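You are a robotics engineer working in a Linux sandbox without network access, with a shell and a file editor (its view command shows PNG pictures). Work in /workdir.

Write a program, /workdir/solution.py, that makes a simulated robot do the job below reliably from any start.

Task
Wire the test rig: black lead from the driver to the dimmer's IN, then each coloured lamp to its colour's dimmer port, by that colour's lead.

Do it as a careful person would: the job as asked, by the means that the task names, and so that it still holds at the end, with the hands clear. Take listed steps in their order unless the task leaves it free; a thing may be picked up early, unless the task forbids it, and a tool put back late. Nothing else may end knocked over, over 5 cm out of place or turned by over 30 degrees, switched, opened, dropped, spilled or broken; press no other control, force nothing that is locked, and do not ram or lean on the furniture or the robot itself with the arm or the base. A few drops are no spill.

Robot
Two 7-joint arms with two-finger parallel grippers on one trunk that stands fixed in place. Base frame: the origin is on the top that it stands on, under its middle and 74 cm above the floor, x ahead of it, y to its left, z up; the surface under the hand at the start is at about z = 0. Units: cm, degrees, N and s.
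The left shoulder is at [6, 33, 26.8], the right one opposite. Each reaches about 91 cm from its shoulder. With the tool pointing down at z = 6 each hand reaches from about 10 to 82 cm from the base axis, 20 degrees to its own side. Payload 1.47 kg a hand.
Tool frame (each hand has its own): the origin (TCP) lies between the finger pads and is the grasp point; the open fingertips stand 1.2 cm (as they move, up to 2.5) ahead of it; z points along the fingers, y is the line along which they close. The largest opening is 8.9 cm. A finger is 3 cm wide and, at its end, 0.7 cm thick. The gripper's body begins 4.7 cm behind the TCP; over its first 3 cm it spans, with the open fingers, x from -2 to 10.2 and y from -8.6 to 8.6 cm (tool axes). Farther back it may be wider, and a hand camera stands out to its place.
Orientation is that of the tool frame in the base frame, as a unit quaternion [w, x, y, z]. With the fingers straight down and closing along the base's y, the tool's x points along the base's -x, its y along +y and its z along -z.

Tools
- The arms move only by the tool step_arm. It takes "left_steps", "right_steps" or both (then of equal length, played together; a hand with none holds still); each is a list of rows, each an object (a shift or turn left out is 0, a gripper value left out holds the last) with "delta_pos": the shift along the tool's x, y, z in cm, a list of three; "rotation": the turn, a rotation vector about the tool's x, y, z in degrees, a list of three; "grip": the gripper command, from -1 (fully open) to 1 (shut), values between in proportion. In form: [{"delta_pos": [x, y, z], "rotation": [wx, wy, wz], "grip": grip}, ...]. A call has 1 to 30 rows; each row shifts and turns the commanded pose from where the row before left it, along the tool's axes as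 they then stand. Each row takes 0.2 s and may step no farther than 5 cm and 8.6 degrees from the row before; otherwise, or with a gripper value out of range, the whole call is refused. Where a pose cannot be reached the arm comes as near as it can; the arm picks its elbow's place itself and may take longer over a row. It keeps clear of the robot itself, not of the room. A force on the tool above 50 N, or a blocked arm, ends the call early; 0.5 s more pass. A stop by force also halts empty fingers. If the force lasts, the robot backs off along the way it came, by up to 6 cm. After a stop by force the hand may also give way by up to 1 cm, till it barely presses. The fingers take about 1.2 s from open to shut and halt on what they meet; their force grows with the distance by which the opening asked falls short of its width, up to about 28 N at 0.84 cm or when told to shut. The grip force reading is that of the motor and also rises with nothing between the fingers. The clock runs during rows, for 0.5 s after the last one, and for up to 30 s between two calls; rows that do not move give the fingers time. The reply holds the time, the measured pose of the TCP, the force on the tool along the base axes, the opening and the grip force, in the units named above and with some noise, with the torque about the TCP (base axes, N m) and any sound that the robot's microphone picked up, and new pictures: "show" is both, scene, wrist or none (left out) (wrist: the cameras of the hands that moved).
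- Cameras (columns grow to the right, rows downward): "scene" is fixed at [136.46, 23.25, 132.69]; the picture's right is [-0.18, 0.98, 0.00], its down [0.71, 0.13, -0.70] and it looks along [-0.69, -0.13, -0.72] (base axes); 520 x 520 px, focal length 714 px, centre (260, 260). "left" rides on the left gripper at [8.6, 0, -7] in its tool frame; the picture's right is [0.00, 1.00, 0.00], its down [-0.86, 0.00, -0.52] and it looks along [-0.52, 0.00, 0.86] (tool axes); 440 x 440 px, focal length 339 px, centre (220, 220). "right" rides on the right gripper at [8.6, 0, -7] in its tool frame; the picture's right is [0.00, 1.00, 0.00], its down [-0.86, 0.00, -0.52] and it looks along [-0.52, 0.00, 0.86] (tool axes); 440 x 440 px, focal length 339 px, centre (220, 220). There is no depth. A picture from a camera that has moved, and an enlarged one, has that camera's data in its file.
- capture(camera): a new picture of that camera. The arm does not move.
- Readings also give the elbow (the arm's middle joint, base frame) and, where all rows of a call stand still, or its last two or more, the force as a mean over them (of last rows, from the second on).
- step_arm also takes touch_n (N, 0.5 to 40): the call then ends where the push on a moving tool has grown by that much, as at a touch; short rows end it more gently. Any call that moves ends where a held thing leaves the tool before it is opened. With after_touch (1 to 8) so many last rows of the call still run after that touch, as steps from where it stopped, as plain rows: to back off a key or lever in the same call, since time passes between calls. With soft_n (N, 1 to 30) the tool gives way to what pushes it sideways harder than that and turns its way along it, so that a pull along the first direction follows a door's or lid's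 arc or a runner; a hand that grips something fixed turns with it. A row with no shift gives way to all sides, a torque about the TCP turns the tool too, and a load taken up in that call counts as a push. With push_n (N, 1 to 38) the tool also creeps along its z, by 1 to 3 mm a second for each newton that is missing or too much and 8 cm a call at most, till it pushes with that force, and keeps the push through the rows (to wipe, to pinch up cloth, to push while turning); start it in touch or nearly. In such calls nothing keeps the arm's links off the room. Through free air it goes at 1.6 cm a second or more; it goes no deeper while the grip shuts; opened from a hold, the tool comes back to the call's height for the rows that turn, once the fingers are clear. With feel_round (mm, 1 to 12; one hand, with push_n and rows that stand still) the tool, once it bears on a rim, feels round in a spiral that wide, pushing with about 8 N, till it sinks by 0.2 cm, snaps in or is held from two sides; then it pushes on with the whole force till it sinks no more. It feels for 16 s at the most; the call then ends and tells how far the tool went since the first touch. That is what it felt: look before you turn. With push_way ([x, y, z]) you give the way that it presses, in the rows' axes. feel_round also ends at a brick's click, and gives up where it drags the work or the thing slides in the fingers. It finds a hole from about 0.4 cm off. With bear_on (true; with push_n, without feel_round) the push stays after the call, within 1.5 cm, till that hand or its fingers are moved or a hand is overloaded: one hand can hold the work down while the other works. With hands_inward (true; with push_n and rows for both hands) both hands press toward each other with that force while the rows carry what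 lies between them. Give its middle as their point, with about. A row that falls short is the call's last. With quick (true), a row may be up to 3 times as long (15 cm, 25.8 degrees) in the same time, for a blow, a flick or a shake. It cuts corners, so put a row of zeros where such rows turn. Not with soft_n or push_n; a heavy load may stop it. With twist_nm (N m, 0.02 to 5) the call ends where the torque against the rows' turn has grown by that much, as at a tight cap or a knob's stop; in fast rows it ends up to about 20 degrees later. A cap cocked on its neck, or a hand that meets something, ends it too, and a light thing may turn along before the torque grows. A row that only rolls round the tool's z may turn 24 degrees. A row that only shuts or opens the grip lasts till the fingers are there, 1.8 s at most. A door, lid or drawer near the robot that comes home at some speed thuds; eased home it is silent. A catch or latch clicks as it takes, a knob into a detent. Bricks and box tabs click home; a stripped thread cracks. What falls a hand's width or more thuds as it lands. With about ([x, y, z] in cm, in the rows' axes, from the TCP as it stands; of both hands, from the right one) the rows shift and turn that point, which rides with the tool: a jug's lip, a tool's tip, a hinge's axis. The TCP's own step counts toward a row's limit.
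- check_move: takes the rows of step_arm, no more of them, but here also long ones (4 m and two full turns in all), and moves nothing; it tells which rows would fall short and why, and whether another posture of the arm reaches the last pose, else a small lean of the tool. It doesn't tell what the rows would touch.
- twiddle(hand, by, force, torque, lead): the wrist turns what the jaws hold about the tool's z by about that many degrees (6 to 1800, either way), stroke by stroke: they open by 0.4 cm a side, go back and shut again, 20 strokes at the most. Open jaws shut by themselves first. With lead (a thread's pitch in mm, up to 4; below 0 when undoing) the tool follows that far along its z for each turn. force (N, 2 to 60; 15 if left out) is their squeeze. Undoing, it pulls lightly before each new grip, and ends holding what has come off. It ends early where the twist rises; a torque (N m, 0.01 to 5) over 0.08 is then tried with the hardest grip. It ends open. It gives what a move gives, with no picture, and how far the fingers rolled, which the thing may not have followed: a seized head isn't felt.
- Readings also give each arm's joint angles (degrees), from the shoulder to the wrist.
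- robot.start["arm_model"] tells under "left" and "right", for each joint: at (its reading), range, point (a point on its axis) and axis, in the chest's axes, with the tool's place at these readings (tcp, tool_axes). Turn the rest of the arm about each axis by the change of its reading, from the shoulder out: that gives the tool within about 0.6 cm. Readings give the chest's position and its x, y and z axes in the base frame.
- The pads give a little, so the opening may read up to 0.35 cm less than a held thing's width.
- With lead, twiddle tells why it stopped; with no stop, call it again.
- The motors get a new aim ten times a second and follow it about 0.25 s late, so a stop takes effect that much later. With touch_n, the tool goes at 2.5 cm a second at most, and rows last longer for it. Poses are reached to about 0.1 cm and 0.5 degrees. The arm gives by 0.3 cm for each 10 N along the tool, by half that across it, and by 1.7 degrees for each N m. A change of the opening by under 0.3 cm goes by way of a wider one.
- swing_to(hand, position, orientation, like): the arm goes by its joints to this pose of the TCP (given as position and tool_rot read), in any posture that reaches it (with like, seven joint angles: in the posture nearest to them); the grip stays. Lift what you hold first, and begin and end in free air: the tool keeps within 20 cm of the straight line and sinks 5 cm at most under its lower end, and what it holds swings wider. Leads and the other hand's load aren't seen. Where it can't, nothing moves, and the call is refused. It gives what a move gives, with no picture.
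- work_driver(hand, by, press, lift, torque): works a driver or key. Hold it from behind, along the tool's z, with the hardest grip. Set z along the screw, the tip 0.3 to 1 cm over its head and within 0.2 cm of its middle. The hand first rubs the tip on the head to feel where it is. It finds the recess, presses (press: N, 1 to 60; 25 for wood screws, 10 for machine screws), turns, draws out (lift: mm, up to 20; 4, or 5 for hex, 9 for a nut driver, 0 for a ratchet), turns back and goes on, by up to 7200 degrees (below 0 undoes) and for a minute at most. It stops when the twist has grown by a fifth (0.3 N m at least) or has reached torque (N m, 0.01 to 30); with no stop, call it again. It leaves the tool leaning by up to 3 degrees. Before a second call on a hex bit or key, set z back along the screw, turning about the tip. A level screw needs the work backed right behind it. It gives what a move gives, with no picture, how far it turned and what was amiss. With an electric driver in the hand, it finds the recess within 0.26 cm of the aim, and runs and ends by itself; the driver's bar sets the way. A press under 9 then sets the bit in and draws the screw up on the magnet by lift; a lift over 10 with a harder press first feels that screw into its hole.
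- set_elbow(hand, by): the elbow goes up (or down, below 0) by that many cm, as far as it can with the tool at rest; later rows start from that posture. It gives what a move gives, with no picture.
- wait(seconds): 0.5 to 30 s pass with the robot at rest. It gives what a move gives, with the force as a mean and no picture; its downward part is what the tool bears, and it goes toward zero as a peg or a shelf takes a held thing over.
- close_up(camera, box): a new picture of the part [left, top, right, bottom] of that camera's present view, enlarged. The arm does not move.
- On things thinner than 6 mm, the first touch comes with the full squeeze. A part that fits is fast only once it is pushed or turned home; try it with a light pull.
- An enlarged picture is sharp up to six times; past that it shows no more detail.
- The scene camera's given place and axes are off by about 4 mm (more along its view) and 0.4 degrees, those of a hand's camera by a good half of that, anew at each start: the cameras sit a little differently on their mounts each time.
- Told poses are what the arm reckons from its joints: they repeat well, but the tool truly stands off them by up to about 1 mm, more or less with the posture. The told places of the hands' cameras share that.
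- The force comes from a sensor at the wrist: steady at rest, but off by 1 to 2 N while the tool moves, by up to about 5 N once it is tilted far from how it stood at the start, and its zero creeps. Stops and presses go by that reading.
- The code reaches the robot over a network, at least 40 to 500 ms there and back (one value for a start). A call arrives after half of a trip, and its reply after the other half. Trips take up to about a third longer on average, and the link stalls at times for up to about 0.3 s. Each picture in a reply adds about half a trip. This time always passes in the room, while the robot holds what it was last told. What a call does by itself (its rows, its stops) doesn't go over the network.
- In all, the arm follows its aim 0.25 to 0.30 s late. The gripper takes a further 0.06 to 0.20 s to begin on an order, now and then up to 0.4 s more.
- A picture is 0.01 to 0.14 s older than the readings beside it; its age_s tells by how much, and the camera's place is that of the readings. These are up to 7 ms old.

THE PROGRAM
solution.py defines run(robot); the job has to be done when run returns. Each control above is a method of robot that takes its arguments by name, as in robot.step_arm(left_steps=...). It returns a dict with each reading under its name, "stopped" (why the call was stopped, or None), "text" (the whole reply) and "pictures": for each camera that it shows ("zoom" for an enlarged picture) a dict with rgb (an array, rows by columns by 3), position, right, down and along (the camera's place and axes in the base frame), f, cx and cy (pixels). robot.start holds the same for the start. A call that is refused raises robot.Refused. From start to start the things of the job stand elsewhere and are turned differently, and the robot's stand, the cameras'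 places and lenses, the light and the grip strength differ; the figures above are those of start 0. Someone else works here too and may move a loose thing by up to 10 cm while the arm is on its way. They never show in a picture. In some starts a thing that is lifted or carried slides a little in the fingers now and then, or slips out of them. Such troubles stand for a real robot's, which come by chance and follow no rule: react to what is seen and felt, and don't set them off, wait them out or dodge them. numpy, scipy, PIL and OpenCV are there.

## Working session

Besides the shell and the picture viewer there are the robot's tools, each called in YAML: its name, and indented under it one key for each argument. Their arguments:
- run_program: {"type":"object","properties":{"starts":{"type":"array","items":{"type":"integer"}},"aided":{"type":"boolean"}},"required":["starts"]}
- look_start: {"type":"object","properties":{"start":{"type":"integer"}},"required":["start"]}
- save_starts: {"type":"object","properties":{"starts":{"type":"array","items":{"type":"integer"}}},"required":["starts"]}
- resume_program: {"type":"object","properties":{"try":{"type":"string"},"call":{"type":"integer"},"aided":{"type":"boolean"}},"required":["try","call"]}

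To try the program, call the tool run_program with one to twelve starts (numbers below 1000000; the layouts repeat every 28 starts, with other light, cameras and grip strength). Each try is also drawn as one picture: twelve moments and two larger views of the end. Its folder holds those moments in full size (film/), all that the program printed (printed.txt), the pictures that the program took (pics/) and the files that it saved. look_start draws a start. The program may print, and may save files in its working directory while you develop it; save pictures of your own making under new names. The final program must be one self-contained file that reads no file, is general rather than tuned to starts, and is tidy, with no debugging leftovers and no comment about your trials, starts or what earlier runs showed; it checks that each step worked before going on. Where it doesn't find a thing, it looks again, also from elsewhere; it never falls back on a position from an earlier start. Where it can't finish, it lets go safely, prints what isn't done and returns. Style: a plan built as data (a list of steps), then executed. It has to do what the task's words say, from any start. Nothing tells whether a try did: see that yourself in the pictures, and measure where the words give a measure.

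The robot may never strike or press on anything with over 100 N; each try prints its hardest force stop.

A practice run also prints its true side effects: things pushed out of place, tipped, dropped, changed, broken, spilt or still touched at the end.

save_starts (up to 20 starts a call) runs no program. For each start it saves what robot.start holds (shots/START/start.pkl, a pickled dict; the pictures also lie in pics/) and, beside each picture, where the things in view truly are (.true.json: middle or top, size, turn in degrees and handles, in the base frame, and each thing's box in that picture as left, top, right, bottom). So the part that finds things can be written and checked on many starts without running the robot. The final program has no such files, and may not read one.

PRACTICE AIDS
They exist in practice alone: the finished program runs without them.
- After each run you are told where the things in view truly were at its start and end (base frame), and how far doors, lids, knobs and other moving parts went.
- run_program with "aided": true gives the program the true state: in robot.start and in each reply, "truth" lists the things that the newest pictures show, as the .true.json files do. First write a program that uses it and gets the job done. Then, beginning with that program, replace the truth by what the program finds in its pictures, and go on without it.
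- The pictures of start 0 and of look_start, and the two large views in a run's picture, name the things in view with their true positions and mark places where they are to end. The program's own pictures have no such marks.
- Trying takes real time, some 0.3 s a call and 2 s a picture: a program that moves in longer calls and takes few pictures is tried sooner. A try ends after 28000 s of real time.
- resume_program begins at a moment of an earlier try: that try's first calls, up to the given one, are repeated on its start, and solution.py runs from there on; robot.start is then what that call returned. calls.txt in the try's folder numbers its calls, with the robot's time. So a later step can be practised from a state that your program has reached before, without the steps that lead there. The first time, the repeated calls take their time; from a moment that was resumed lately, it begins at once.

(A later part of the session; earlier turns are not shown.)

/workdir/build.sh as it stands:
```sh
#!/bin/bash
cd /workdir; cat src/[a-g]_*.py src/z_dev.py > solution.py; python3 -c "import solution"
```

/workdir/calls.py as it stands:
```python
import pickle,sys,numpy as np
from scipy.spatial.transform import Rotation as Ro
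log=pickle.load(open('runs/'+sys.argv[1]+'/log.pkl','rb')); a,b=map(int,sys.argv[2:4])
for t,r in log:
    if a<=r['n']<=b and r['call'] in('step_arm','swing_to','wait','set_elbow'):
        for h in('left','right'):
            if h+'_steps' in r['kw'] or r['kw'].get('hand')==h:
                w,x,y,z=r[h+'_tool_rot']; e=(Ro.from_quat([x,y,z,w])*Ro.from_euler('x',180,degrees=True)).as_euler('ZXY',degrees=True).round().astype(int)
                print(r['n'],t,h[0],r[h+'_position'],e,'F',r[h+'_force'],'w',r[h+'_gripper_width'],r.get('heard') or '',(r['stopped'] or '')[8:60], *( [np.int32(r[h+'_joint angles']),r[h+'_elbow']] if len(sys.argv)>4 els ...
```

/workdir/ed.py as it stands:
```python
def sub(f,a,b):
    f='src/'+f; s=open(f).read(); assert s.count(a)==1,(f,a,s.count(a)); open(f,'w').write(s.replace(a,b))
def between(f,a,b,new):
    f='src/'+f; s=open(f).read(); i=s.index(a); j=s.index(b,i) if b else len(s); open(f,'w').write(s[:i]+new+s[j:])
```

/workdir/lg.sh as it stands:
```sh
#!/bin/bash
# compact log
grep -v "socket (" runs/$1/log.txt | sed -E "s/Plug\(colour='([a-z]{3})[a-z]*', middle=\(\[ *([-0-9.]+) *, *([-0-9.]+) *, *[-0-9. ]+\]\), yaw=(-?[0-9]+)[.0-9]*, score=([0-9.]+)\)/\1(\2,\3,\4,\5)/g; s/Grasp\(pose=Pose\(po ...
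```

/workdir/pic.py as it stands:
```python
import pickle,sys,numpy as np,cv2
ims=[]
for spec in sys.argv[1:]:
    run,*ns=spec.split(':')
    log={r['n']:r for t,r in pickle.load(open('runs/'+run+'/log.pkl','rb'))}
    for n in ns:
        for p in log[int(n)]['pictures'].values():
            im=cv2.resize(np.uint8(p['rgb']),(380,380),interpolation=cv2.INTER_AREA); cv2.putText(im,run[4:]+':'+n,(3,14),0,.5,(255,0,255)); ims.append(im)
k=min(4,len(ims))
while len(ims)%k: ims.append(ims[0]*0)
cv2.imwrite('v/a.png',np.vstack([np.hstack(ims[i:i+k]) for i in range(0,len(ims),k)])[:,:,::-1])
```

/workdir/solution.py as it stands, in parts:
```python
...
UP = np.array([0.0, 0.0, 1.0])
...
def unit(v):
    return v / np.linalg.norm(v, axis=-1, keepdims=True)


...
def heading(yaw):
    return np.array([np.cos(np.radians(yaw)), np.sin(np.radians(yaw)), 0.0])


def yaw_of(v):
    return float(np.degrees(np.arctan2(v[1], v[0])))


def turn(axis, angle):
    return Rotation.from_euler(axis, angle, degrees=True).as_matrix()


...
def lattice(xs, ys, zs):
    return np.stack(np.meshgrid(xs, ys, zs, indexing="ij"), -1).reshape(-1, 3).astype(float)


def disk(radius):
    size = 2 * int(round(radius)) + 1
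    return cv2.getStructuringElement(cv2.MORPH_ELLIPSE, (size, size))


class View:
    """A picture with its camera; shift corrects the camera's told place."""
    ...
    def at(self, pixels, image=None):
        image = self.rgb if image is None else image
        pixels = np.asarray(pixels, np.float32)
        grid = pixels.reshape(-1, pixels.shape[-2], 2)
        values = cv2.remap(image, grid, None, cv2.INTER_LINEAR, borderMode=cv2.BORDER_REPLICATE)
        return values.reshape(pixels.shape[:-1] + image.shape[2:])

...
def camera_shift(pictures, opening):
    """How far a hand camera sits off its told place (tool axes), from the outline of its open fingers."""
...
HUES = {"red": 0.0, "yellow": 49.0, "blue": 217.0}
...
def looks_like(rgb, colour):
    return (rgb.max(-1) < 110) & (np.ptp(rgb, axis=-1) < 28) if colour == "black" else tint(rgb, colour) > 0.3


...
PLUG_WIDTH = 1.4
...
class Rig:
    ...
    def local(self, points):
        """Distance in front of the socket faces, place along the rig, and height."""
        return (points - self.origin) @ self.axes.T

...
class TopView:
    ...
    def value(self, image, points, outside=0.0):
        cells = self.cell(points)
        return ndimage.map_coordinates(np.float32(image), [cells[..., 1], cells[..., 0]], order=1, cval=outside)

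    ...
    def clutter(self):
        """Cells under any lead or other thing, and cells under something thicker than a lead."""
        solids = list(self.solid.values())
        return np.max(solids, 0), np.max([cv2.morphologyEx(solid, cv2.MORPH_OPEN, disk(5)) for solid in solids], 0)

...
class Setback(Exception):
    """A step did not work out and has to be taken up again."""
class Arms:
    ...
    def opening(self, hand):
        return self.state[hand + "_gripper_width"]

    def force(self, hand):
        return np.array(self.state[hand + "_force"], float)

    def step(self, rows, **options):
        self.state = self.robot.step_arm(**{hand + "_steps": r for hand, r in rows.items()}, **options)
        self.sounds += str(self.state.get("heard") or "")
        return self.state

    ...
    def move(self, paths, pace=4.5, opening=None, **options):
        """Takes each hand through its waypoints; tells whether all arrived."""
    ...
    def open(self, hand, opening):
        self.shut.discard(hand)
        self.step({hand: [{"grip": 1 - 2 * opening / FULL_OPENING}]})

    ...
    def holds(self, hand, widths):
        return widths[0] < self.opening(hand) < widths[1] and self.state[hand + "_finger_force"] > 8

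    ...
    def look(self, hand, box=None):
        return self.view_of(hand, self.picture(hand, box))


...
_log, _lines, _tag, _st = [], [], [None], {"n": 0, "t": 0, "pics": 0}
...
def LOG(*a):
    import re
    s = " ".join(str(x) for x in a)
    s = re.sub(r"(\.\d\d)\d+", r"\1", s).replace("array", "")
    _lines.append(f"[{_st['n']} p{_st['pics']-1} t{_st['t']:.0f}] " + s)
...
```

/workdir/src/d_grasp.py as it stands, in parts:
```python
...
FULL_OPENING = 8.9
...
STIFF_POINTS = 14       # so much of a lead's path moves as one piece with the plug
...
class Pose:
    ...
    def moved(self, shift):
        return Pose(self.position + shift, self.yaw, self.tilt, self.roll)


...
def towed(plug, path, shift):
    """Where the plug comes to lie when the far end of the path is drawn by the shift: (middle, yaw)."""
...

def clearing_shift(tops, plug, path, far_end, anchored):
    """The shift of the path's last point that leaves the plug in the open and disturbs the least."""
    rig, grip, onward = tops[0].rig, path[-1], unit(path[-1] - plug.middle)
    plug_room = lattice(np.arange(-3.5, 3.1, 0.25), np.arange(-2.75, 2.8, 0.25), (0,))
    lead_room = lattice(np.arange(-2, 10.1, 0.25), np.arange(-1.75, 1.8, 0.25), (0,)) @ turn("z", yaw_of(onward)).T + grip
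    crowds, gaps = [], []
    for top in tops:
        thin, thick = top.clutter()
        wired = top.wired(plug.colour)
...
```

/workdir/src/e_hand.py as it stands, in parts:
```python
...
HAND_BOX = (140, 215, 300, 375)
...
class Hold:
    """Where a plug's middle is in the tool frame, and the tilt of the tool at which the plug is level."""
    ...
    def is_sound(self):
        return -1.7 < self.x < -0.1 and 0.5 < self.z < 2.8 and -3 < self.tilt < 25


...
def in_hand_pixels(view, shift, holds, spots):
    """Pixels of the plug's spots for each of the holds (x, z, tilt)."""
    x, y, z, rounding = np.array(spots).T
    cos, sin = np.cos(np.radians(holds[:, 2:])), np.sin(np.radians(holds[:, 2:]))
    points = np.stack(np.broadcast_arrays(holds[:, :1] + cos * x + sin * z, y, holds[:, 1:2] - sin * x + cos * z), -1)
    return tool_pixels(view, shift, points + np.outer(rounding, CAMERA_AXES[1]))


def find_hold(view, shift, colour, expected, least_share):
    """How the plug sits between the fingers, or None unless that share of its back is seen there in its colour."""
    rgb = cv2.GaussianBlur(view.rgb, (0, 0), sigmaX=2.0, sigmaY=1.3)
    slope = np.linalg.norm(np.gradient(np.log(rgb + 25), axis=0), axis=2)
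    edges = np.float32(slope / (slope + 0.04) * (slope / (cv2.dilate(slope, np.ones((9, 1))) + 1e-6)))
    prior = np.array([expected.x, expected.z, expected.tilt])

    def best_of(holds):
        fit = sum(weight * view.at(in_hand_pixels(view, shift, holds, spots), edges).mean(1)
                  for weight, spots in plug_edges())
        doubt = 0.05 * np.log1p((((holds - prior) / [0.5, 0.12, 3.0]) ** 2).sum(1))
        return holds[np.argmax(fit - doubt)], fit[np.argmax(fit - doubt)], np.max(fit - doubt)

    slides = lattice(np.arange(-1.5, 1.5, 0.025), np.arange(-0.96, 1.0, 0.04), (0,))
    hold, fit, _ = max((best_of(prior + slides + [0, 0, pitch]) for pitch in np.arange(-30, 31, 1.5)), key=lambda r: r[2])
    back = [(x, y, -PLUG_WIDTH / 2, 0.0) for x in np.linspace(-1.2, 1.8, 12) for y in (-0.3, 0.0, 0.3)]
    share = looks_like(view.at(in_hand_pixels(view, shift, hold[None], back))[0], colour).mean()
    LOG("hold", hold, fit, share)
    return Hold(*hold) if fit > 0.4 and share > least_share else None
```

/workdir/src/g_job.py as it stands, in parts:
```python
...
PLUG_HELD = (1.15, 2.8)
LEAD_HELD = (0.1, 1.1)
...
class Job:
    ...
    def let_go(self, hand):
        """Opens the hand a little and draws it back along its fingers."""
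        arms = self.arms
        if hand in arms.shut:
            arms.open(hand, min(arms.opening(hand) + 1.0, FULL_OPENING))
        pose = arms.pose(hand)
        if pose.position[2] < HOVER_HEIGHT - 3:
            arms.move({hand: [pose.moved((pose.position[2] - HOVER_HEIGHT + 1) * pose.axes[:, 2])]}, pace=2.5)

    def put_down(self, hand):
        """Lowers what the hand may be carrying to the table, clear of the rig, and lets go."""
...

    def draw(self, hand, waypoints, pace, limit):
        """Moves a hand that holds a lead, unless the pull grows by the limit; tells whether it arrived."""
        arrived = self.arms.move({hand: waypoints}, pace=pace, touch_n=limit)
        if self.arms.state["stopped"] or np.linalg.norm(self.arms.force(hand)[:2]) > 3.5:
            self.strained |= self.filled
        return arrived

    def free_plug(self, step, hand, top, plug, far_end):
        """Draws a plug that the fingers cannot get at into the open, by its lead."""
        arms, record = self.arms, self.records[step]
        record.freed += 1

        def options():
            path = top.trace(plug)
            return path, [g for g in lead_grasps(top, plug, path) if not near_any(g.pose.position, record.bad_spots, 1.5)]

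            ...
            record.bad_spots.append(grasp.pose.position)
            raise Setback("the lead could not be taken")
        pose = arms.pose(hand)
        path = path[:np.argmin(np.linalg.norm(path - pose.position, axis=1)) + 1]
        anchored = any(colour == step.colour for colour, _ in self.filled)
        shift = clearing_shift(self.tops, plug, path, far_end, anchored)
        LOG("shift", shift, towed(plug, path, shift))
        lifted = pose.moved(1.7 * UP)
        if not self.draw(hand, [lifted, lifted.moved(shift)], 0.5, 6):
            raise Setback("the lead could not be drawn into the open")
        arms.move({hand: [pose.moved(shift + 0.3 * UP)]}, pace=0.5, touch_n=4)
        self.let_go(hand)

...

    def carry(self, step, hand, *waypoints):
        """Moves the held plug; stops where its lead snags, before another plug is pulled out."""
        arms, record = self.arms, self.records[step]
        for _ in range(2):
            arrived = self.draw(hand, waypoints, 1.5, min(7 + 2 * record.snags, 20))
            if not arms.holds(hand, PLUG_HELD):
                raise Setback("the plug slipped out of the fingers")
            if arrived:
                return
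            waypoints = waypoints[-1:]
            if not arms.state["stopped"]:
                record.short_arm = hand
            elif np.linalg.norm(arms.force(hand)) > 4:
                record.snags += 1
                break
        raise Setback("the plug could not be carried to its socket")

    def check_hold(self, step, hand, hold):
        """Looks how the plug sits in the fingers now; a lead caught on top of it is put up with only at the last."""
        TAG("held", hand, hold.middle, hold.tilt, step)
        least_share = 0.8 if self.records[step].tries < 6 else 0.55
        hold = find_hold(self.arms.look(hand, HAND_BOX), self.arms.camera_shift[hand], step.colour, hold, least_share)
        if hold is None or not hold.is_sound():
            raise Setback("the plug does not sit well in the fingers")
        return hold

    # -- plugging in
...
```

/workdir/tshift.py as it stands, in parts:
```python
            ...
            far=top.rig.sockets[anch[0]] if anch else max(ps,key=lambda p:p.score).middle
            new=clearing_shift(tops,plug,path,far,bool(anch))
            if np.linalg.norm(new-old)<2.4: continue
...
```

View /workdir/v/a.png

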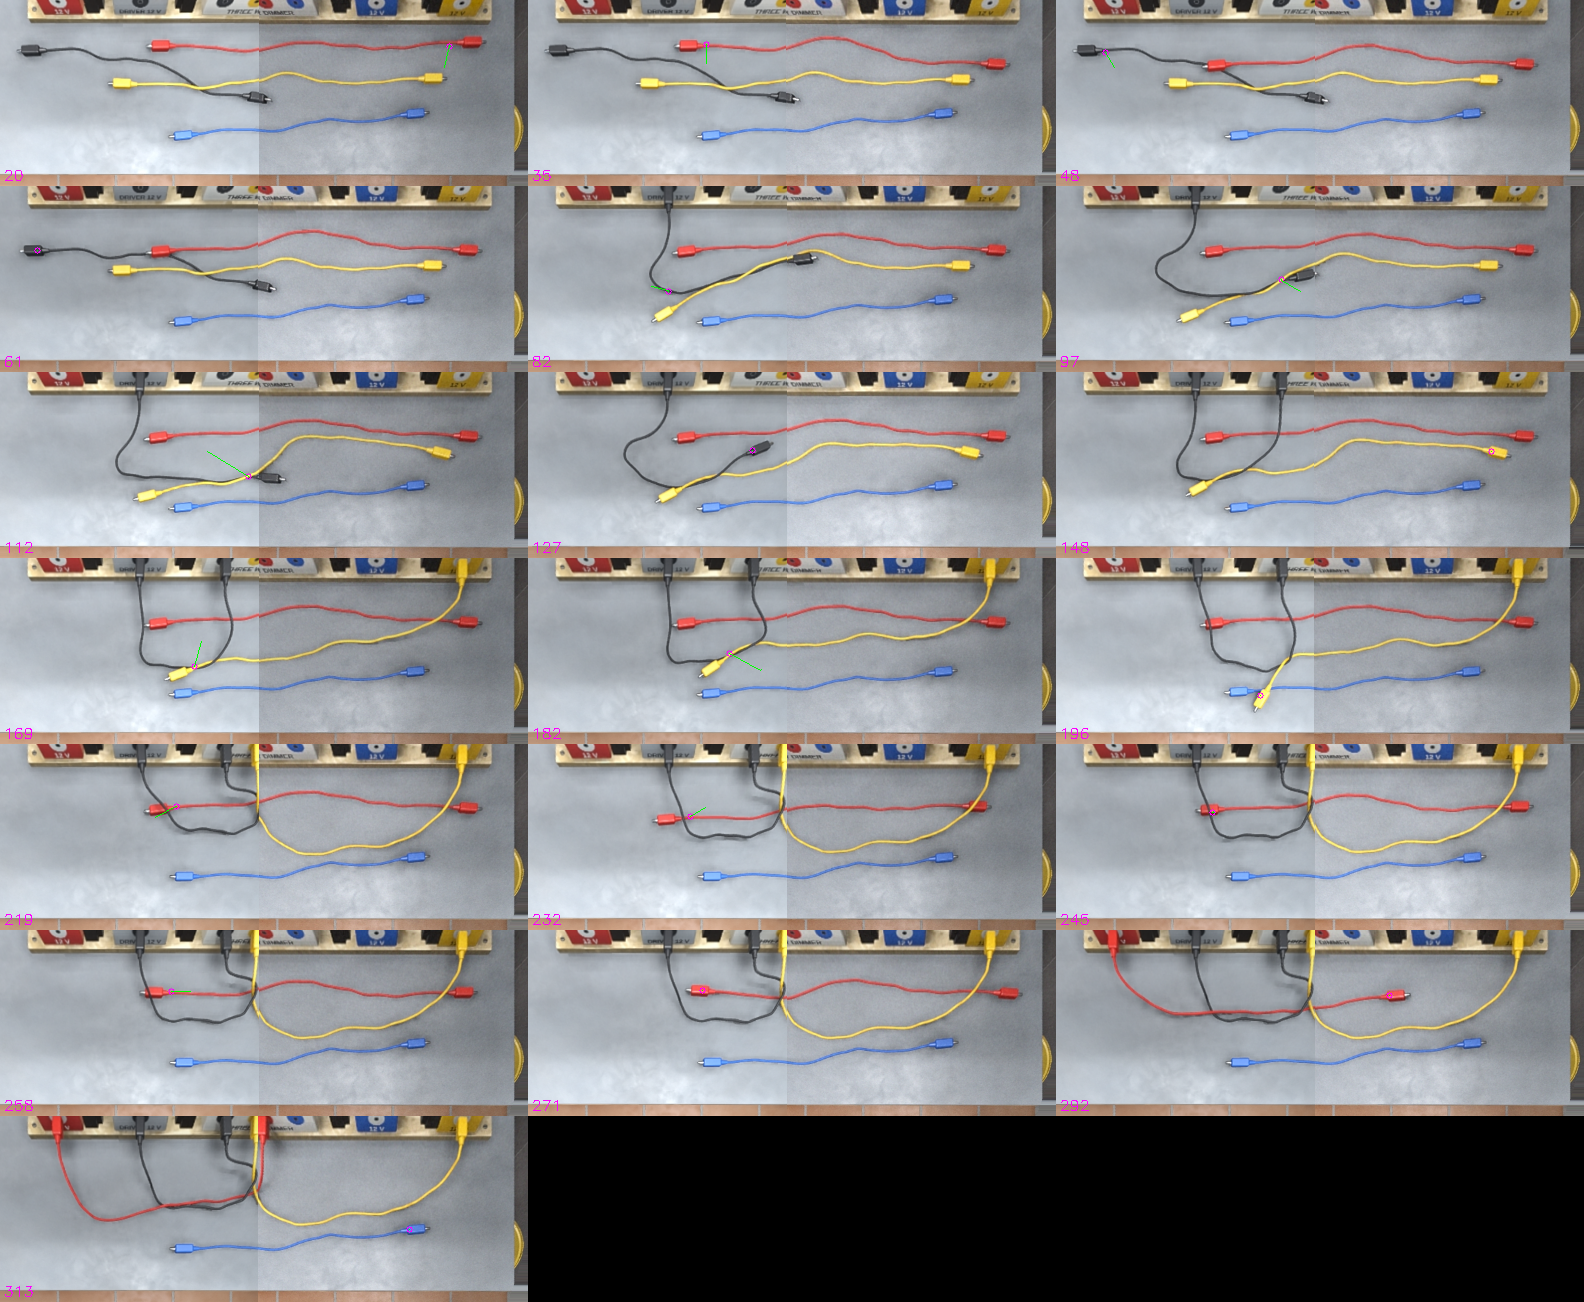

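```bash
cd /workdir && ./lg.sh 017_start100 | awk '/^\[(8[2-9]|9[0-9]|1[01][0-9]|12[0-3]|169|1[789][0-9]|2[1-6][0-9]) /' | grep "grasp\|width\|STOP\|HEARD" | cut -c1-110; python3 calls.py 017_start100 188 194; ./lg.sh 017_start105 | awk '/^\[(18[0-9]|19[0-9]|2[0-9][0-9]) /' | grep "hold"; python3 pic.py 017_start105:188:205
```

```text
[87 p28 t143] grasp left [ 38.49, -14.66, 2.52]), y-98.50, t0.0, r0.0), o1.9, width=0.4, c10.30)
[90 p28 t152] width 0.28 27.4
[102 p32 t170] grasp left [36.66, -0.42, 2.52]), y-78.00, t0.0, r0), o1.9, width=0.8, c18.71)
[105 p32 t178] width 0.37 28.0
[117 p36 t198] grasp left [38.4 , 3.47, 2.52]), y-93.0, t0.0, r0), o1.9, width=0.8, c18.66)
[119 p36 t205] STOP (left hand): touchi
[120 p36 t207] width 0.78 28.0
[172 p51 t292] grasp right [39.11, -5.61, 2.52]), y111.74, t0.0, r0), o1.9, width=0.8, c0.20)
[175 p51 t298] width 0.78 27.7
[185 p54 t316] grasp right [36.88, -4.37, 2.52]), y122.49, t0.0, r0.0), o1.9, width=0.4, c1.0)
[188 p54 t322] width 0.37 27.6
[189 p54 t326] STOP (right hand): touch; the commanded pose now 
[194 p54 t337] HEARD thud
[199 p57 t344] grasp right [43.87, -3.86, 3.08]), y153.0, t5.0, r0), o2.3, width=1.4, c2.77)
[222 p63 t381] grasp right [31.41, -8.6 , 2.52]), y98.25, t0.0, r0), o1.9, width=0.8, c0.0)
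[225 p63 t388] width 0.81 28.1
[235 p66 t404] grasp right [ 33.06, -10.9 , 2.52]), y94.99, t0.0, r0.0), o1.9, width=0.4, c1.0)
[237 p66 t409] STOP (right hand): touch
[238 p66 t410] width 0.31 27.8
[248 p69 t426] grasp right [ 32.39, -11.86, 3.14]), y94.49, t5.0, r12), o2.9, width=1.4, c1.71)
[252 p69 t432] STOP (right hand): touch
[253 p69 t434] width 0.28 25.9
[261 p72 t446] grasp right [31.32, -9.34, 2.52]), y90.0, t0.0, r0), o1.9, width=0.8, c0.0)
[264 p72 t452] width 0.78 27.4
188 take r [36.94, -4.36, 2.61] [122   0   0] F [0.5, 0.8, -0.2] w 0.37  
189 draw r [39.61, 0.84, 4.1] [123   1   0] F [-3.3, -1.7, -0.4] w 0.37  in row 18 (right hand): the force on the tool change
190 put_down r [39.68, 0.75, 4.15] [122   0   0] F [-3.8, -1.1, 0.1] w 0.37  
191 put_down r [39.58, 0.84, 3.09] [123   1   0] F [-5.0, -2.1, 1.2] w 0.37  
192 let_go r [39.44, 0.89, 3.08] [124   1   0] F [-0.3, 0.0, 0.0] w 1.4  
193 let_go r [39.54, 0.77, 11.69] [123   1   1] F [-4.9, -2.1, -3.2] w 1.49  
194 survey l [43.25, 25.57, 32.04] [0 0 0] F [-0.4, -0.2, 0.4] w 2.88 thud 
194 survey r [43.46, -15.55, 32.25] [0 1 0] F [0.4, 0.2, -0.3] w 2.91 thud 
[188 p57 t307] hold [-0.72 2.25 5.02] 0.70 0.97
[190 p58 t314] hold [-0.74 2.29 5.02] 0.62 0.77
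[205 p62 t334] hold [-0.78 2.22 7.94] 0.70 0.47
[235 p70 t376] hold [-0.63 2.22 7.95] 0.73 0.80
[237 p71 t378] hold [-0.6 2.18 7.95] 0.67 0.72
[252 p75 t398] hold [-0.76 2.28 8.04] 0.70 0.72
[282 p83 t439] hold [-0.83 2.28 6.43] 0.72 0.88
[284 p84 t442] hold [-0.85 2.32 6.43] 0.58 0.83
[286 p85 t445] hold [-0.83 2.28 6.43] 0.65 1.0
```

View /workdir/v/a.png

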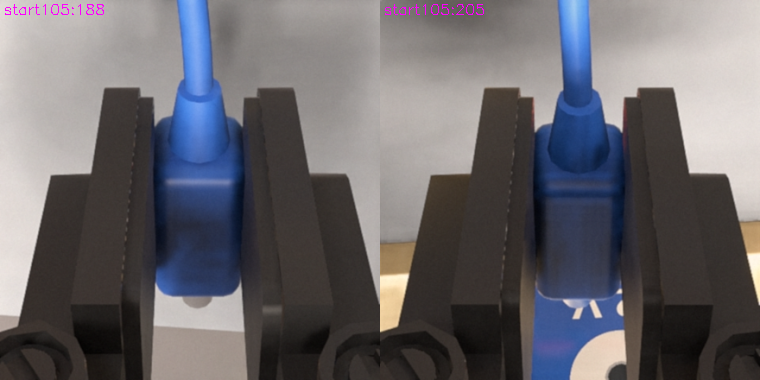

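```bash
cd /workdir && python3 - <<'E'
from ed import *
sub('e_hand.py','''def find_hold(view, shift, colour, expected, least_share):
    """How the plug sits between the fingers, or None unless that share of its back is seen there in its colour."""''','''def back_colours(view, shift, hold):
    """What the picture shows where the held plug's upper side is."""
    back = [(x, y, -PLUG_WIDTH / 2, 0.0) for x in np.linspace(-1.2, 1.8, 12) for y in np.linspace(-0.45, 0.45, 5)]
    return view.at(in_hand_pixels(view, shift, np.array([[hold.x, hold.z, hold.tilt]]), back))[0]


def carries_other_lead(view, shift, colour, hold):
    rgb = back_colours(view, shift, hold)
    other = np.any([looks_like(rgb, c) for c in HUES if c != colour], 0)
    if colour != "black":
        other |= looks_like(rgb, "black") & (np.ptp(rgb, axis=-1) < 11)
    LOG("other", other.mean())
    return other.mean() > 0.15


def find_hold(view, shift, colour, expected):
    """How the plug sits between the fingers, or None if no plug of the colour is seen there."""''')
between('e_hand.py','    back = [(x, y, -PLUG_WIDTH / 2, 0.0) for x in np.linspace(-1.2, 1.8, 12) for y in (-0.3',None,'''    share = looks_like(back_colours(view, shift, Hold(*hold)), colour).mean()
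    LOG("hold", hold, fit, share)
    return Hold(*hold) if fit > 0.4 and share > 0.25 else None
''')
between('g_job.py','''        least_share = 0.8''','''        return hold
''','''        view, shift = self.arms.look(hand, HAND_BOX), self.arms.camera_shift[hand]
        hold = find_hold(view, shift, step.colour, hold)
        if hold is None or not hold.is_sound():
            raise Setback("the plug does not sit well in the fingers")
        if self.records[step].tries < 6 and carries_other_lead(view, shift, step.colour, hold):
            raise Setback("another lead came up with the plug")
''')
between('g_job.py','    def draw(self','    def free_plug(self','''    def draw(self, step, hand, waypoints, pace):
        """Moves a hand that holds a lead; where that snags, it stops and gives slack before a plug is pulled out."""
        arms, record = self.arms, self.records[step]
        start = arms.pose(hand).position
        for _ in range(3):
            arrived = arms.move({hand: waypoints}, pace=pace, touch_n=min(5.5 + pace + 1.5 * record.snags, 15))
            taut = np.linalg.norm(arms.force(hand)) > 3.5
            if taut:
                self.strained |= self.filled
            if not arms.holds(hand, (LEAD_HELD[0], PLUG_HELD[1])):
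                raise Setback("the lead slipped out of the fingers")
            if arrived:
                return
            if not arms.state["stopped"]:
                record.short_arm = hand
            elif taut:
                record.snags += 1
                back = start - arms.pose(hand).position
                arms.move({hand: [arms.pose(hand).moved(4 * back / max(4.0, np.linalg.norm(back)))]}, pace=1.0)
                raise Setback("the lead snagged")
            waypoints = waypoints[-1:]
        raise Setback("the lead could not be moved to its place")

''')
sub('g_job.py','''        if not self.draw(hand, [lifted, lifted.moved(shift)], 0.5, 6):
            raise Setback("the lead could not be drawn into the open")
''','''        self.draw(step, hand, [lifted, lifted.moved(shift)], 0.5)
''')
between('g_job.py','    def carry(self','    def check_hold(','''    def carry(self, step, hand, goal):
        self.draw(step, hand, [goal], 1.5)
        if not self.arms.holds(hand, PLUG_HELD):
            raise Setback("the plug slipped out of the fingers")

''')
sub('g_job.py','''        if hand in arms.shut:
            arms.open(hand, min(arms.opening(hand) + 1.0, FULL_OPENING))
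        pose = arms.pose(hand)
''','''        pose = arms.pose(hand)
        if hand in arms.shut:
            play = 1.0 if self.rig.local(pose.position)[0] < 7.5 else 1.7
            arms.open(hand, min(arms.opening(hand) + play, FULL_OPENING))
''')
between('d_grasp.py','def clearing_shift(',None,'''def clearing_shift(tops, plug, path, far_end, anchored, shortest):
    """The shift of the path's last point that leaves the plug in the open and disturbs the least."""
    rig, grip, onward = tops[0].rig, path[-1], unit((path[-1] - plug.middle) * [1, 1, 0])
    plug_room = lattice(np.arange(-3.5, 3.1, 0.25), np.arange(-2.75, 2.8, 0.25), (0,))
    lead_room = lattice(np.arange(-2, 10.1, 0.25), np.arange(-1.75, 1.8, 0.25), (0,)) @ turn("z", yaw_of(onward)).T + grip
    loose, crowds, gaps = [], [], []
    for top in tops:
        foreign = cv2.dilate(top.masks[plug.colour], disk(3)) < 0.5
        thin, thick = (image * foreign for image in top.clutter())
        wired = top.wired(plug.colour)
        loose.append((thin + 3 * thick) * (1 - wired))
        crowds.append(thin + 3 * thick + 3 * wired)
        gaps.append(cv2.distanceTransform(1 - wired, cv2.DIST_L2, 3).clip(0, 6 / top.CELL) * top.CELL)

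    def highest(images, points):
        return np.max([top.value(image, points) for top, image in zip(tops, images)], 0)

    def gap(points):
        return np.min([top.value(image, points + 2 * UP, 6.0) for top, image in zip(tops, gaps)], 0)

    def cost(shift):
        middle, yaw = towed(plug, path, shift)
        way = np.linspace(grip, grip + shift, 60)
        total = 0.025 * (shift @ shift) + 40 * highest(crowds, plug_room @ turn("z", yaw).T + middle).mean()
        total += 15 * highest(loose, lead_room + shift).mean()
        total += 7 * highest(loose, way[:, None] + np.outer((0, 4, 8, 12), onward)).max(0).clip(0, 1).mean()
        passage = gap(way).clip(0, 3) + 0.1
        total += 25 * (1 - passage.min() / passage[0]) - 1.2 * gap(middle[None])[0]
        places = [middle, grip + shift]
        total += sum(2.5 * max(0.0, 7.2 - out) + 3 * max(0.0, out - 22) for out in rig.local(np.array(places))[:, 0])
        if anchored:
            slack = max(np.linalg.norm(grip - far_end), 25 - len(path) / 2)
            total += 3 * max(0.0, np.linalg.norm(grip + shift - far_end) - slack)
        elif far_end is not None:
            chord = unit(far_end - grip)
            places.append(far_end + chord * (shift @ chord))
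        if len(path) > STIFF_POINTS:
            total += 5 * max(0.0, -shift @ onward)
        return total + sum(2 * max(0.0, rig.ends[0] + 1 - y, y - rig.ends[1] + 3) for y in rig.local(np.array(places))[:, 1])

    distances = [distance for distance in (3, 3.75, 4.5, 6, 8, 11, 14, 18) if distance >= shortest]
    return min((distance * heading(yaw) for yaw in range(0, 360, 15) for distance in distances), key=cost)
''')
sub('g_job.py','far_end, anchored)','far_end, anchored, 6 if step.device and record.freed > 1 else 3)')
E
./build.sh; sed -i 's/far,bool(anch))/far,bool(anch),3)/' tshift.py; python3 tshift.py runs/017_* 
cat > tother.py <<'E'
import pickle,sys,re,numpy as np,solution as S
from solution import *
res=[]
for d in sys.argv[1:]:
    byn={r['n']:r for t,r in pickle.load(open(d+'/log.pkl','rb'))}
    for m in re.finditer(r"\[(\d+) p\d+ t\d+\] hold \[(.*?)\]",open(d+'/log.txt').read()):
        r=byn[int(m[1])]; _,hand,_,_,(c,dev)=r['info']; h=Hold(*map(float,m[2].split())); v=View(r['pictures']['zoom'])
        carries_other_lead(v,r['shift'][hand],c,h); o=float(S._lines[-1].split()[-1]); s=looks_like(back_colours(v,r['shift'][hand],h),c).mean()
        res.append(o)
        if o>0.03 or s<0.7: print(d[5:],m[1],c,o,round(s,2))
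print(len(res))
E
python3 tother.py runs/01[4567]_*
```

```text
014_start34 95 yellow 0.31 0.6
014_start34 97 yellow 0.35 0.63
017_start105 205 blue 0.0 0.58
017_start105 235 blue 0.1 0.73
017_start105 284 blue 0.08 0.75
636
```

View /workdir/v/a.png

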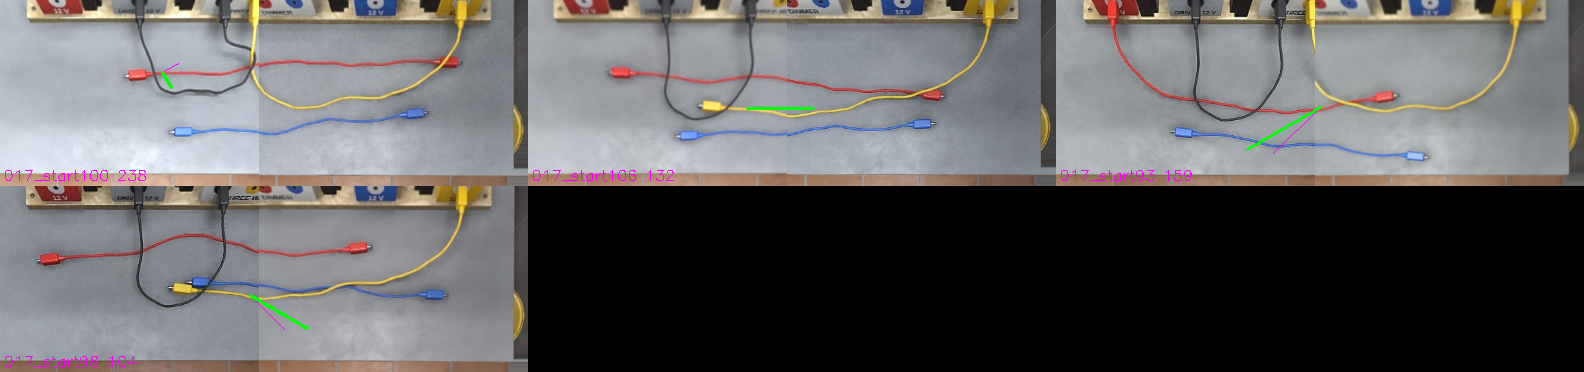

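```bash
cd /workdir && sed -i 's/other.mean() > 0.15/other.mean() > 0.2/' src/e_hand.py && ./build.sh && python3 -c "import solution" && cat > events.py <<'E'
import sys,re,numpy as np
for d in sys.argv[1:]:
    prev=None; sv=[]
    for line in open(d+'/log.txt'):
        if ' STEP ' in line: prev=None
        m=re.match(r"\[(\d+) p\d+ t\d+\] hold \[(.*?)\]",line)
        if m:
            h=np.array([*map(float,m[2].split())])
            if prev is not None and (np.abs(h-prev)>[0.2,0.2,4]).any(): print(d[5:],m[1],'slide',prev,h)
            prev=h
        P=[np.array(eval(x)) for x in re.findall(r"middle=\((\[.*?\])",line)]
        if ' survey ' in line: sv=P
        if ' close ' in line and sv and (not P or min(np.linalg.norm(p-q) for p in P for q in sv)>1): print(d[5:],line[:12],'moved',P,sv)
E
python3 events.py runs/01[4567]_*
```

```text
015_start62 136 slide [-0.95  2.33  3.45] [-0.73  2.13  4.95]
015_start64 140 slide [-0.64  2.03  6.61] [-0.82  2.23  5.11]
015_start65 131 slide [-0.64  2.11  5.02] [-0.84  2.31  3.52]
016_start59 163 slide [-0.49  1.98  6.35] [-0.69  2.22  4.85]
016_start59 203 slide [-0.71  2.23  4.75] [-0.76  2.35  0.25]
017_start100 206 slide [-0.96  2.56 15.48] [-0.74  2.36 19.98]
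```

run_program:
  starts: [1003,1004,1005,1006,1007,1008,1009,1010,1024]
  aided: true

```text
start 1003: the program ran to its end; ended at 429 s after 238 calls; force stops 0; side effects: none; picture: runs/018_start1003/film.png
truly, at the start (base frame, cm): blue lead middle [44.3, 13.2, 0.2]; blue plug middle [44.8, -6.3, 0.7], turned -71.0 degrees; blue plug middle [43.7, 32.6, 0.7], turned 104.0 degrees; black lead middle [35.7, -13.8, 0.4]; black plug middle [34.2, -33.1, 0.7], turned -107.0 degrees; black plug middle [40.3, 5.0, 0.7], turned 80.0 degrees; yellow lead middle [35.7, 5.9, 0.2]; yellow plug middle [36.8, -19.7, 0.7], turned -76.0 degrees; yellow plug middle [34.4, 31.6, 0.7], turned 107.0 degrees; red lead middle [29.0, -0.1, 0.2]; red plug middle [28.8, -26.0, 0.7], turned -97.0 degrees; red plug middle [29.1, 25.9, 0.7], turned 87.0 degrees
truly, at the end (base frame, cm): blue lead middle [35.6, 13.2, 2.2]; blue plug middle [25.6, 7.2, 4.3], turned -178.0 degrees; blue plug middle [25.6, 19.5, 4.3], turned -156.0 degrees; black lead middle [35.5, -13.7, 2.4]; black plug middle [25.6, -20.0, 4.3], turned -168.0 degrees; black plug middle [25.6, -7.2, 4.2], turned 172.0 degrees; yellow lead middle [35.7, 14.9, 1.8]; yellow plug middle [25.6, -2.4, 4.3], turned -165.0 degrees; yellow plug middle [25.6, 32.5, 4.2], turned 136.0 degrees; red lead middle [35.7, -15.1, 1.7]; red plug middle [25.6, -32.5, 4.3], turned -164.0 degrees; red plug middle [25.6, 2.4, 4.3], turned 178.0 degrees; round joiner middle [37.8, -49.0, 1.1], turned 90.0 degrees
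The rig is wired.

start 1004: the program ran to its end; ended at 489 s after 263 calls; force stops 0; side effects: none; picture: runs/018_start1004/film.png
truly, at the start (base frame, cm): blue lead middle [40.6, 1.8, 0.2]; blue plug middle [37.2, -17.4, 0.7], turned -89.0 degrees; blue plug middle [44.1, 20.9, 0.7], turned 92.0 degrees; black lead middle [43.8, -8.0, 0.3]; black plug middle [46.2, -27.3, 0.7], turned -137.0 degrees; black plug middle [41.2, 11.3, 0.9], turned -173.0 degrees; yellow lead middle [32.2, 10.2, 0.2]; yellow plug middle [28.5, -15.5, 0.7], turned -97.0 degrees; yellow plug middle [35.9, 35.9, 0.7], turned 102.0 degrees; red lead middle [34.4, -4.1, 0.2]; red plug middle [29.4, -29.6, 0.7], turned -107.0 degrees; red plug middle [39.2, 21.4, 0.7], turned 77.0 degrees
truly, at the end (base frame, cm): blue lead middle [35.6, 13.1, 2.2]; blue plug middle [25.6, 7.2, 4.3], turned -178.0 degrees; blue plug middle [25.6, 19.5, 4.3], turned -141.0 degrees; black lead middle [33.6, -9.5, 3.1]; black plug middle [25.6, -20.0, 4.2], turned -164.0 degrees; black plug middle [25.6, -7.1, 4.3], turned -161.0 degrees; yellow lead middle [35.4, 14.4, 1.7]; yellow plug middle [25.6, -2.4, 4.3], turned 168.0 degrees; yellow plug middle [25.6, 32.5, 4.3], turned 178.0 degrees; red lead middle [35.8, -15.0, 1.8]; red plug middle [25.6, -32.5, 4.2], turned -121.0 degrees; red plug middle [25.6, 2.4, 4.3], turned -173.0 degrees
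The rig is wired.

start 1005: the program ran to its end; ended at 414 s after 253 calls; force stops 0; side effects: none; picture: runs/018_start1005/film.png
truly, at the start (base frame, cm): blue lead middle [35.7, 13.3, 0.3]; blue plug middle [31.7, -5.7, 0.8], turned -104.0 degrees; blue plug middle [38.1, 32.6, 0.7], turned 48.0 degrees; black lead middle [43.1, -3.4, 0.2]; black plug middle [45.2, -22.7, 0.7], turned -65.0 degrees; black plug middle [40.8, 16.0, 0.7], turned 114.0 degrees; yellow lead middle [34.0, 13.0, 0.3]; yellow plug middle [37.3, -12.5, 0.7], turned -101.0 degrees; yellow plug middle [29.8, 38.6, 0.7], turned 145.0 degrees; red lead middle [32.6, 2.2, 0.2]; red plug middle [35.6, -23.5, 0.7], turned -89.0 degrees; red plug middle [29.4, 28.0, 0.7], turned 94.0 degrees
truly, at the end (base frame, cm): blue lead middle [35.6, 18.2, 2.2]; blue plug middle [25.6, 12.2, 4.3], turned -170.0 degrees; blue plug middle [25.6, 24.5, 4.2], turned -127.0 degrees; black lead middle [35.5, -8.7, 2.1]; black plug middle [25.6, -15.0, 4.2], turned -164.0 degrees; black plug middle [25.6, -2.2, 4.3], turned -161.0 degrees; yellow lead middle [35.9, 20.4, 2.0]; yellow plug middle [25.6, 2.7, 4.2], turned -146.0 degrees; yellow plug middle [25.6, 37.5, 4.2], turned -102.0 degrees; red lead middle [35.4, -8.8, 1.5]; red plug middle [25.6, -27.3, 4.2], turned -69.0 degrees; red plug middle [25.6, 7.4, 4.3], turned 166.0 degrees
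The rig is wired.

start 1006: the program ran to its end; ended at 391 s after 234 calls; force stops 0; side effects: none; picture: runs/018_start1006/film.png
truly, at the start (base frame, cm): blue lead middle [40.9, 10.5, 0.2]; blue plug middle [41.8, -8.9, 0.7], turned -73.0 degrees; blue plug middle [39.9, 30.0, 0.7], turned 109.0 degrees; black lead middle [36.2, -7.8, 0.7]; black plug middle [34.8, -27.3, 0.7], turned -179.0 degrees; black plug middle [37.2, 11.7, 0.7], turned 177.0 degrees; yellow lead middle [37.3, 0.3, 0.2]; yellow plug middle [39.8, -25.5, 0.7], turned -89.0 degrees; yellow plug middle [34.4, 26.1, 0.7], turned 111.0 degrees; red lead middle [30.9, -3.1, 0.2]; red plug middle [31.0, -29.0, 0.7], turned -96.0 degrees; red plug middle [30.7, 22.9, 0.7], turned 88.0 degrees; dimmer cover middle [30.3, -46.5, 0.8], turned 90.0 degrees
truly, at the end (base frame, cm): blue lead middle [35.6, 18.2, 2.2]; blue plug middle [25.5, 12.2, 4.3], turned -152.0 degrees; blue plug middle [25.6, 24.5, 4.3], turned -146.0 degrees; black lead middle [35.6, -8.4, 2.5]; black plug middle [25.6, -15.0, 4.2], turned 90.0 degrees; black plug middle [25.6, -2.2, 4.1], turned -90.0 degrees; yellow lead middle [35.7, 19.9, 1.8]; yellow plug middle [25.6, 2.6, 4.3], turned 175.0 degrees; yellow plug middle [25.6, 37.5, 4.2], turned 138.0 degrees; red lead middle [35.8, -10.1, 1.7]; red plug middle [25.6, -27.5, 4.3], turned 162.0 degrees; red plug middle [25.6, 7.4, 4.3], turned 171.0 degrees
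The rig is wired.

start 1007: the program ran to its end; ended at 404 s after 243 calls; force stops 0; side effects: none; picture: runs/018_start1007/film.png
truly, at the start (base frame, cm): blue lead middle [44.7, 16.0, 0.3]; blue plug middle [42.3, -3.4, 0.8], turned -101.0 degrees; blue plug middle [46.7, 35.4, 0.7], turned 89.0 degrees; black lead middle [43.3, -0.6, 0.2]; black plug middle [45.7, -19.9, 0.7], turned -61.0 degrees; black plug middle [40.5, 18.7, 0.7], turned 118.0 degrees; yellow lead middle [32.1, -5.6, 0.2]; yellow plug middle [31.1, -31.5, 0.7], turned -91.0 degrees; yellow plug middle [33.1, 20.4, 0.7], turned 108.0 degrees; red lead middle [28.2, 4.2, 0.2]; red plug middle [27.1, -21.7, 0.7], turned -98.0 degrees; red plug middle [29.1, 30.2, 0.7], turned 86.0 degrees
truly, at the end (base frame, cm): blue lead middle [35.6, 18.1, 2.2]; blue plug middle [25.6, 12.2, 4.3], turned -171.0 degrees; blue plug middle [25.6, 24.5, 4.3], turned 170.0 degrees; black lead middle [33.8, -4.5, 2.2]; black plug middle [25.6, -14.8, 4.2], turned -64.0 degrees; black plug middle [25.6, -2.1, 4.2], turned -72.0 degrees; yellow lead middle [34.8, 19.0, 1.4]; yellow plug middle [25.6, 2.6, 4.3], turned -151.0 degrees; yellow plug middle [25.6, 37.5, 4.2], turned 166.0 degrees; red lead middle [35.2, -9.2, 1.6]; red plug middle [25.6, -27.5, 4.2], turned -142.0 degrees; red plug middle [25.6, 7.4, 4.3], turned -172.0 degrees; round joiner middle [37.8, -44.0, 1.1], turned 90.0 degrees
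The rig is wired.

start 1008: the program ran to its end; ended at 494 s after 269 calls; force stops 0; side effects: none; picture: runs/018_start1008/film.png
truly, at the start (base frame, cm): blue lead middle [45.6, 11.1, 0.2]; blue plug middle [43.8, -8.3, 0.7], turned -78.0 degrees; blue plug middle [47.4, 30.5, 0.7], turned 97.0 degrees; black lead middle [39.5, -4.5, 0.2]; black plug middle [41.8, -23.8, 0.7], turned -66.0 degrees; black plug middle [37.2, 14.8, 0.7], turned 113.0 degrees; yellow lead middle [34.3, 0.5, 0.2]; yellow plug middle [32.0, -25.4, 0.7], turned -179.0 degrees; yellow plug middle [36.5, 26.4, 0.7], turned 111.0 degrees; red lead middle [32.2, 7.9, 0.3]; red plug middle [33.6, -18.1, 0.7], turned -85.0 degrees; red plug middle [30.7, 33.8, 0.7], turned 152.0 degrees
truly, at the end (base frame, cm): blue lead middle [35.6, 23.2, 2.2]; blue plug middle [25.6, 17.2, 4.3], turned 176.0 degrees; blue plug middle [25.6, 29.5, 4.3], turned 178.0 degrees; black lead middle [35.5, -3.4, 2.1]; black plug middle [25.6, -10.0, 4.2], turned -166.0 degrees; black plug middle [25.6, 2.8, 4.2], turned 140.0 degrees; yellow lead middle [35.8, 24.8, 1.5]; yellow plug middle [25.6, 7.6, 4.1], turned -22.0 degrees; yellow plug middle [25.6, 42.5, 4.2], turned 112.0 degrees; red lead middle [35.9, -5.4, 2.0]; red plug middle [25.6, -22.5, 4.3], turned 156.0 degrees; red plug middle [25.6, 12.4, 4.3], turned 90.0 degrees; round joiner middle [37.8, -39.0, 1.1], turned 90.0 degrees
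The rig is wired.

start 1009: the program ran to its end; ended at 326 s after 205 calls; force stops 0; side effects: none; picture: runs/018_start1009/film.png
truly, at the start (base frame, cm): blue lead middle [43.2, 18.6, 0.2]; blue plug middle [46.6, -0.6, 0.7], turned -63.0 degrees; blue plug middle [39.8, 37.8, 0.7], turned 112.0 degrees; black lead middle [42.1, -0.9, 0.2]; black plug middle [44.4, -20.3, 0.7], turned -65.0 degrees; black plug middle [39.7, 18.4, 0.7], turned 114.0 degrees; yellow lead middle [36.0, 4.6, 0.2]; yellow plug middle [35.6, -21.4, 0.7], turned -90.0 degrees; yellow plug middle [36.2, 30.6, 0.7], turned 110.0 degrees; red lead middle [31.5, 7.0, 0.2]; red plug middle [32.1, -19.0, 0.7], turned -95.0 degrees; red plug middle [30.7, 33.0, 0.7], turned 89.0 degrees
truly, at the end (base frame, cm): blue lead middle [35.6, 18.1, 2.2]; blue plug middle [25.6, 12.2, 4.3], turned -173.0 degrees; blue plug middle [25.6, 24.5, 4.3], turned -143.0 degrees; black lead middle [35.5, -8.6, 2.3]; black plug middle [25.6, -15.0, 4.3], turned 140.0 degrees; black plug middle [25.6, -2.2, 4.3], turned -179.0 degrees; yellow lead middle [35.7, 20.0, 1.8]; yellow plug middle [25.6, 2.6, 4.3], turned -171.0 degrees; yellow plug middle [25.6, 37.5, 4.2], turned 168.0 degrees; red lead middle [35.8, -10.2, 1.7]; red plug middle [25.6, -27.5, 4.3], turned 121.0 degrees; red plug middle [25.6, 7.4, 4.3], turned -169.0 degrees
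The rig is wired.

start 1010: the program ran to its end; ended at 539 s after 348 calls; force stops 0; side effects: none; picture: runs/018_start1010/film.png
truly, at the start (base frame, cm): blue lead middle [35.7, 17.4, 0.2]; blue plug middle [32.5, -1.8, 0.7], turned -97.0 degrees; blue plug middle [38.9, 36.6, 0.7], turned 100.0 degrees; black lead middle [41.0, -3.2, 0.2]; black plug middle [40.4, -22.6, 0.7], turned -82.0 degrees; black plug middle [41.9, 16.2, 0.7], turned 110.0 degrees; yellow lead middle [34.9, 10.9, 0.3]; yellow plug middle [42.4, -13.7, 0.7], turned -71.0 degrees; yellow plug middle [29.5, 36.0, 0.7], turned 58.0 degrees; red lead middle [29.5, -1.9, 0.2]; red plug middle [28.0, -27.9, 0.7], turned -117.0 degrees; red plug middle [30.9, 24.0, 0.7], turned 104.0 degrees
truly, at the end (base frame, cm): blue lead middle [35.6, 18.3, 2.2]; blue plug middle [25.6, 12.2, 4.3], turned -159.0 degrees; blue plug middle [25.6, 24.5, 4.3], turned -147.0 degrees; black lead middle [35.5, -6.9, 2.3]; black plug middle [25.5, -15.0, 4.2], turned -43.0 degrees; black plug middle [25.6, -2.2, 4.3], turned 177.0 degrees; yellow lead middle [35.8, 19.7, 1.7]; yellow plug middle [25.6, 2.6, 4.3], turned 167.0 degrees; yellow plug middle [25.5, 37.5, 4.2], turned 156.0 degrees; red lead middle [35.1, -11.0, 1.5]; red plug middle [25.6, -27.5, 4.3], turned 174.0 degrees; red plug middle [25.6, 7.4, 4.3], turned 177.0 degrees
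The rig is wired.

start 1024: the program ran to its end; ended at 490 s after 308 calls; force stops 0; side effects: none; picture: runs/018_start1024/film.png
truly, at the start (base frame, cm): blue lead middle [41.7, 11.6, 0.2]; blue plug middle [43.5, -7.8, 0.7], turned -68.0 degrees; blue plug middle [39.8, 30.9, 0.7], turned 108.0 degrees; black lead middle [32.2, -14.1, 0.2]; black plug middle [29.5, -33.1, 0.7], turned -80.0 degrees; black plug middle [37.2, 4.5, 0.7], turned 78.0 degrees; yellow lead middle [34.3, 8.0, 0.3]; yellow plug middle [35.0, -17.9, 0.7], turned -143.0 degrees; yellow plug middle [33.9, 33.9, 0.7], turned 122.0 degrees; red lead middle [28.3, 14.4, 0.2]; red plug middle [28.7, -11.6, 0.7], turned -95.0 degrees; red plug middle [27.8, 40.4, 0.7], turned 89.0 degrees
truly, at the end (base frame, cm): blue lead middle [35.6, 18.1, 2.2]; blue plug middle [25.6, 12.2, 4.3], turned 178.0 degrees; blue plug middle [25.6, 24.5, 4.3], turned -157.0 degrees; black lead middle [33.8, -4.9, 2.3]; black plug middle [25.5, -15.0, 4.2], turned -43.0 degrees; black plug middle [25.5, -2.2, 4.2], turned 90.0 degrees; yellow lead middle [34.9, 18.4, 1.6]; yellow plug middle [25.6, 2.6, 4.2], turned 153.0 degrees; yellow plug middle [25.5, 37.5, 4.2], turned -122.0 degrees; red lead middle [34.7, -10.4, 1.8]; red plug middle [25.6, -27.5, 4.3], turned -168.0 degrees; red plug middle [25.6, 7.4, 4.3], turned 177.0 degrees
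The rig is wired.
```

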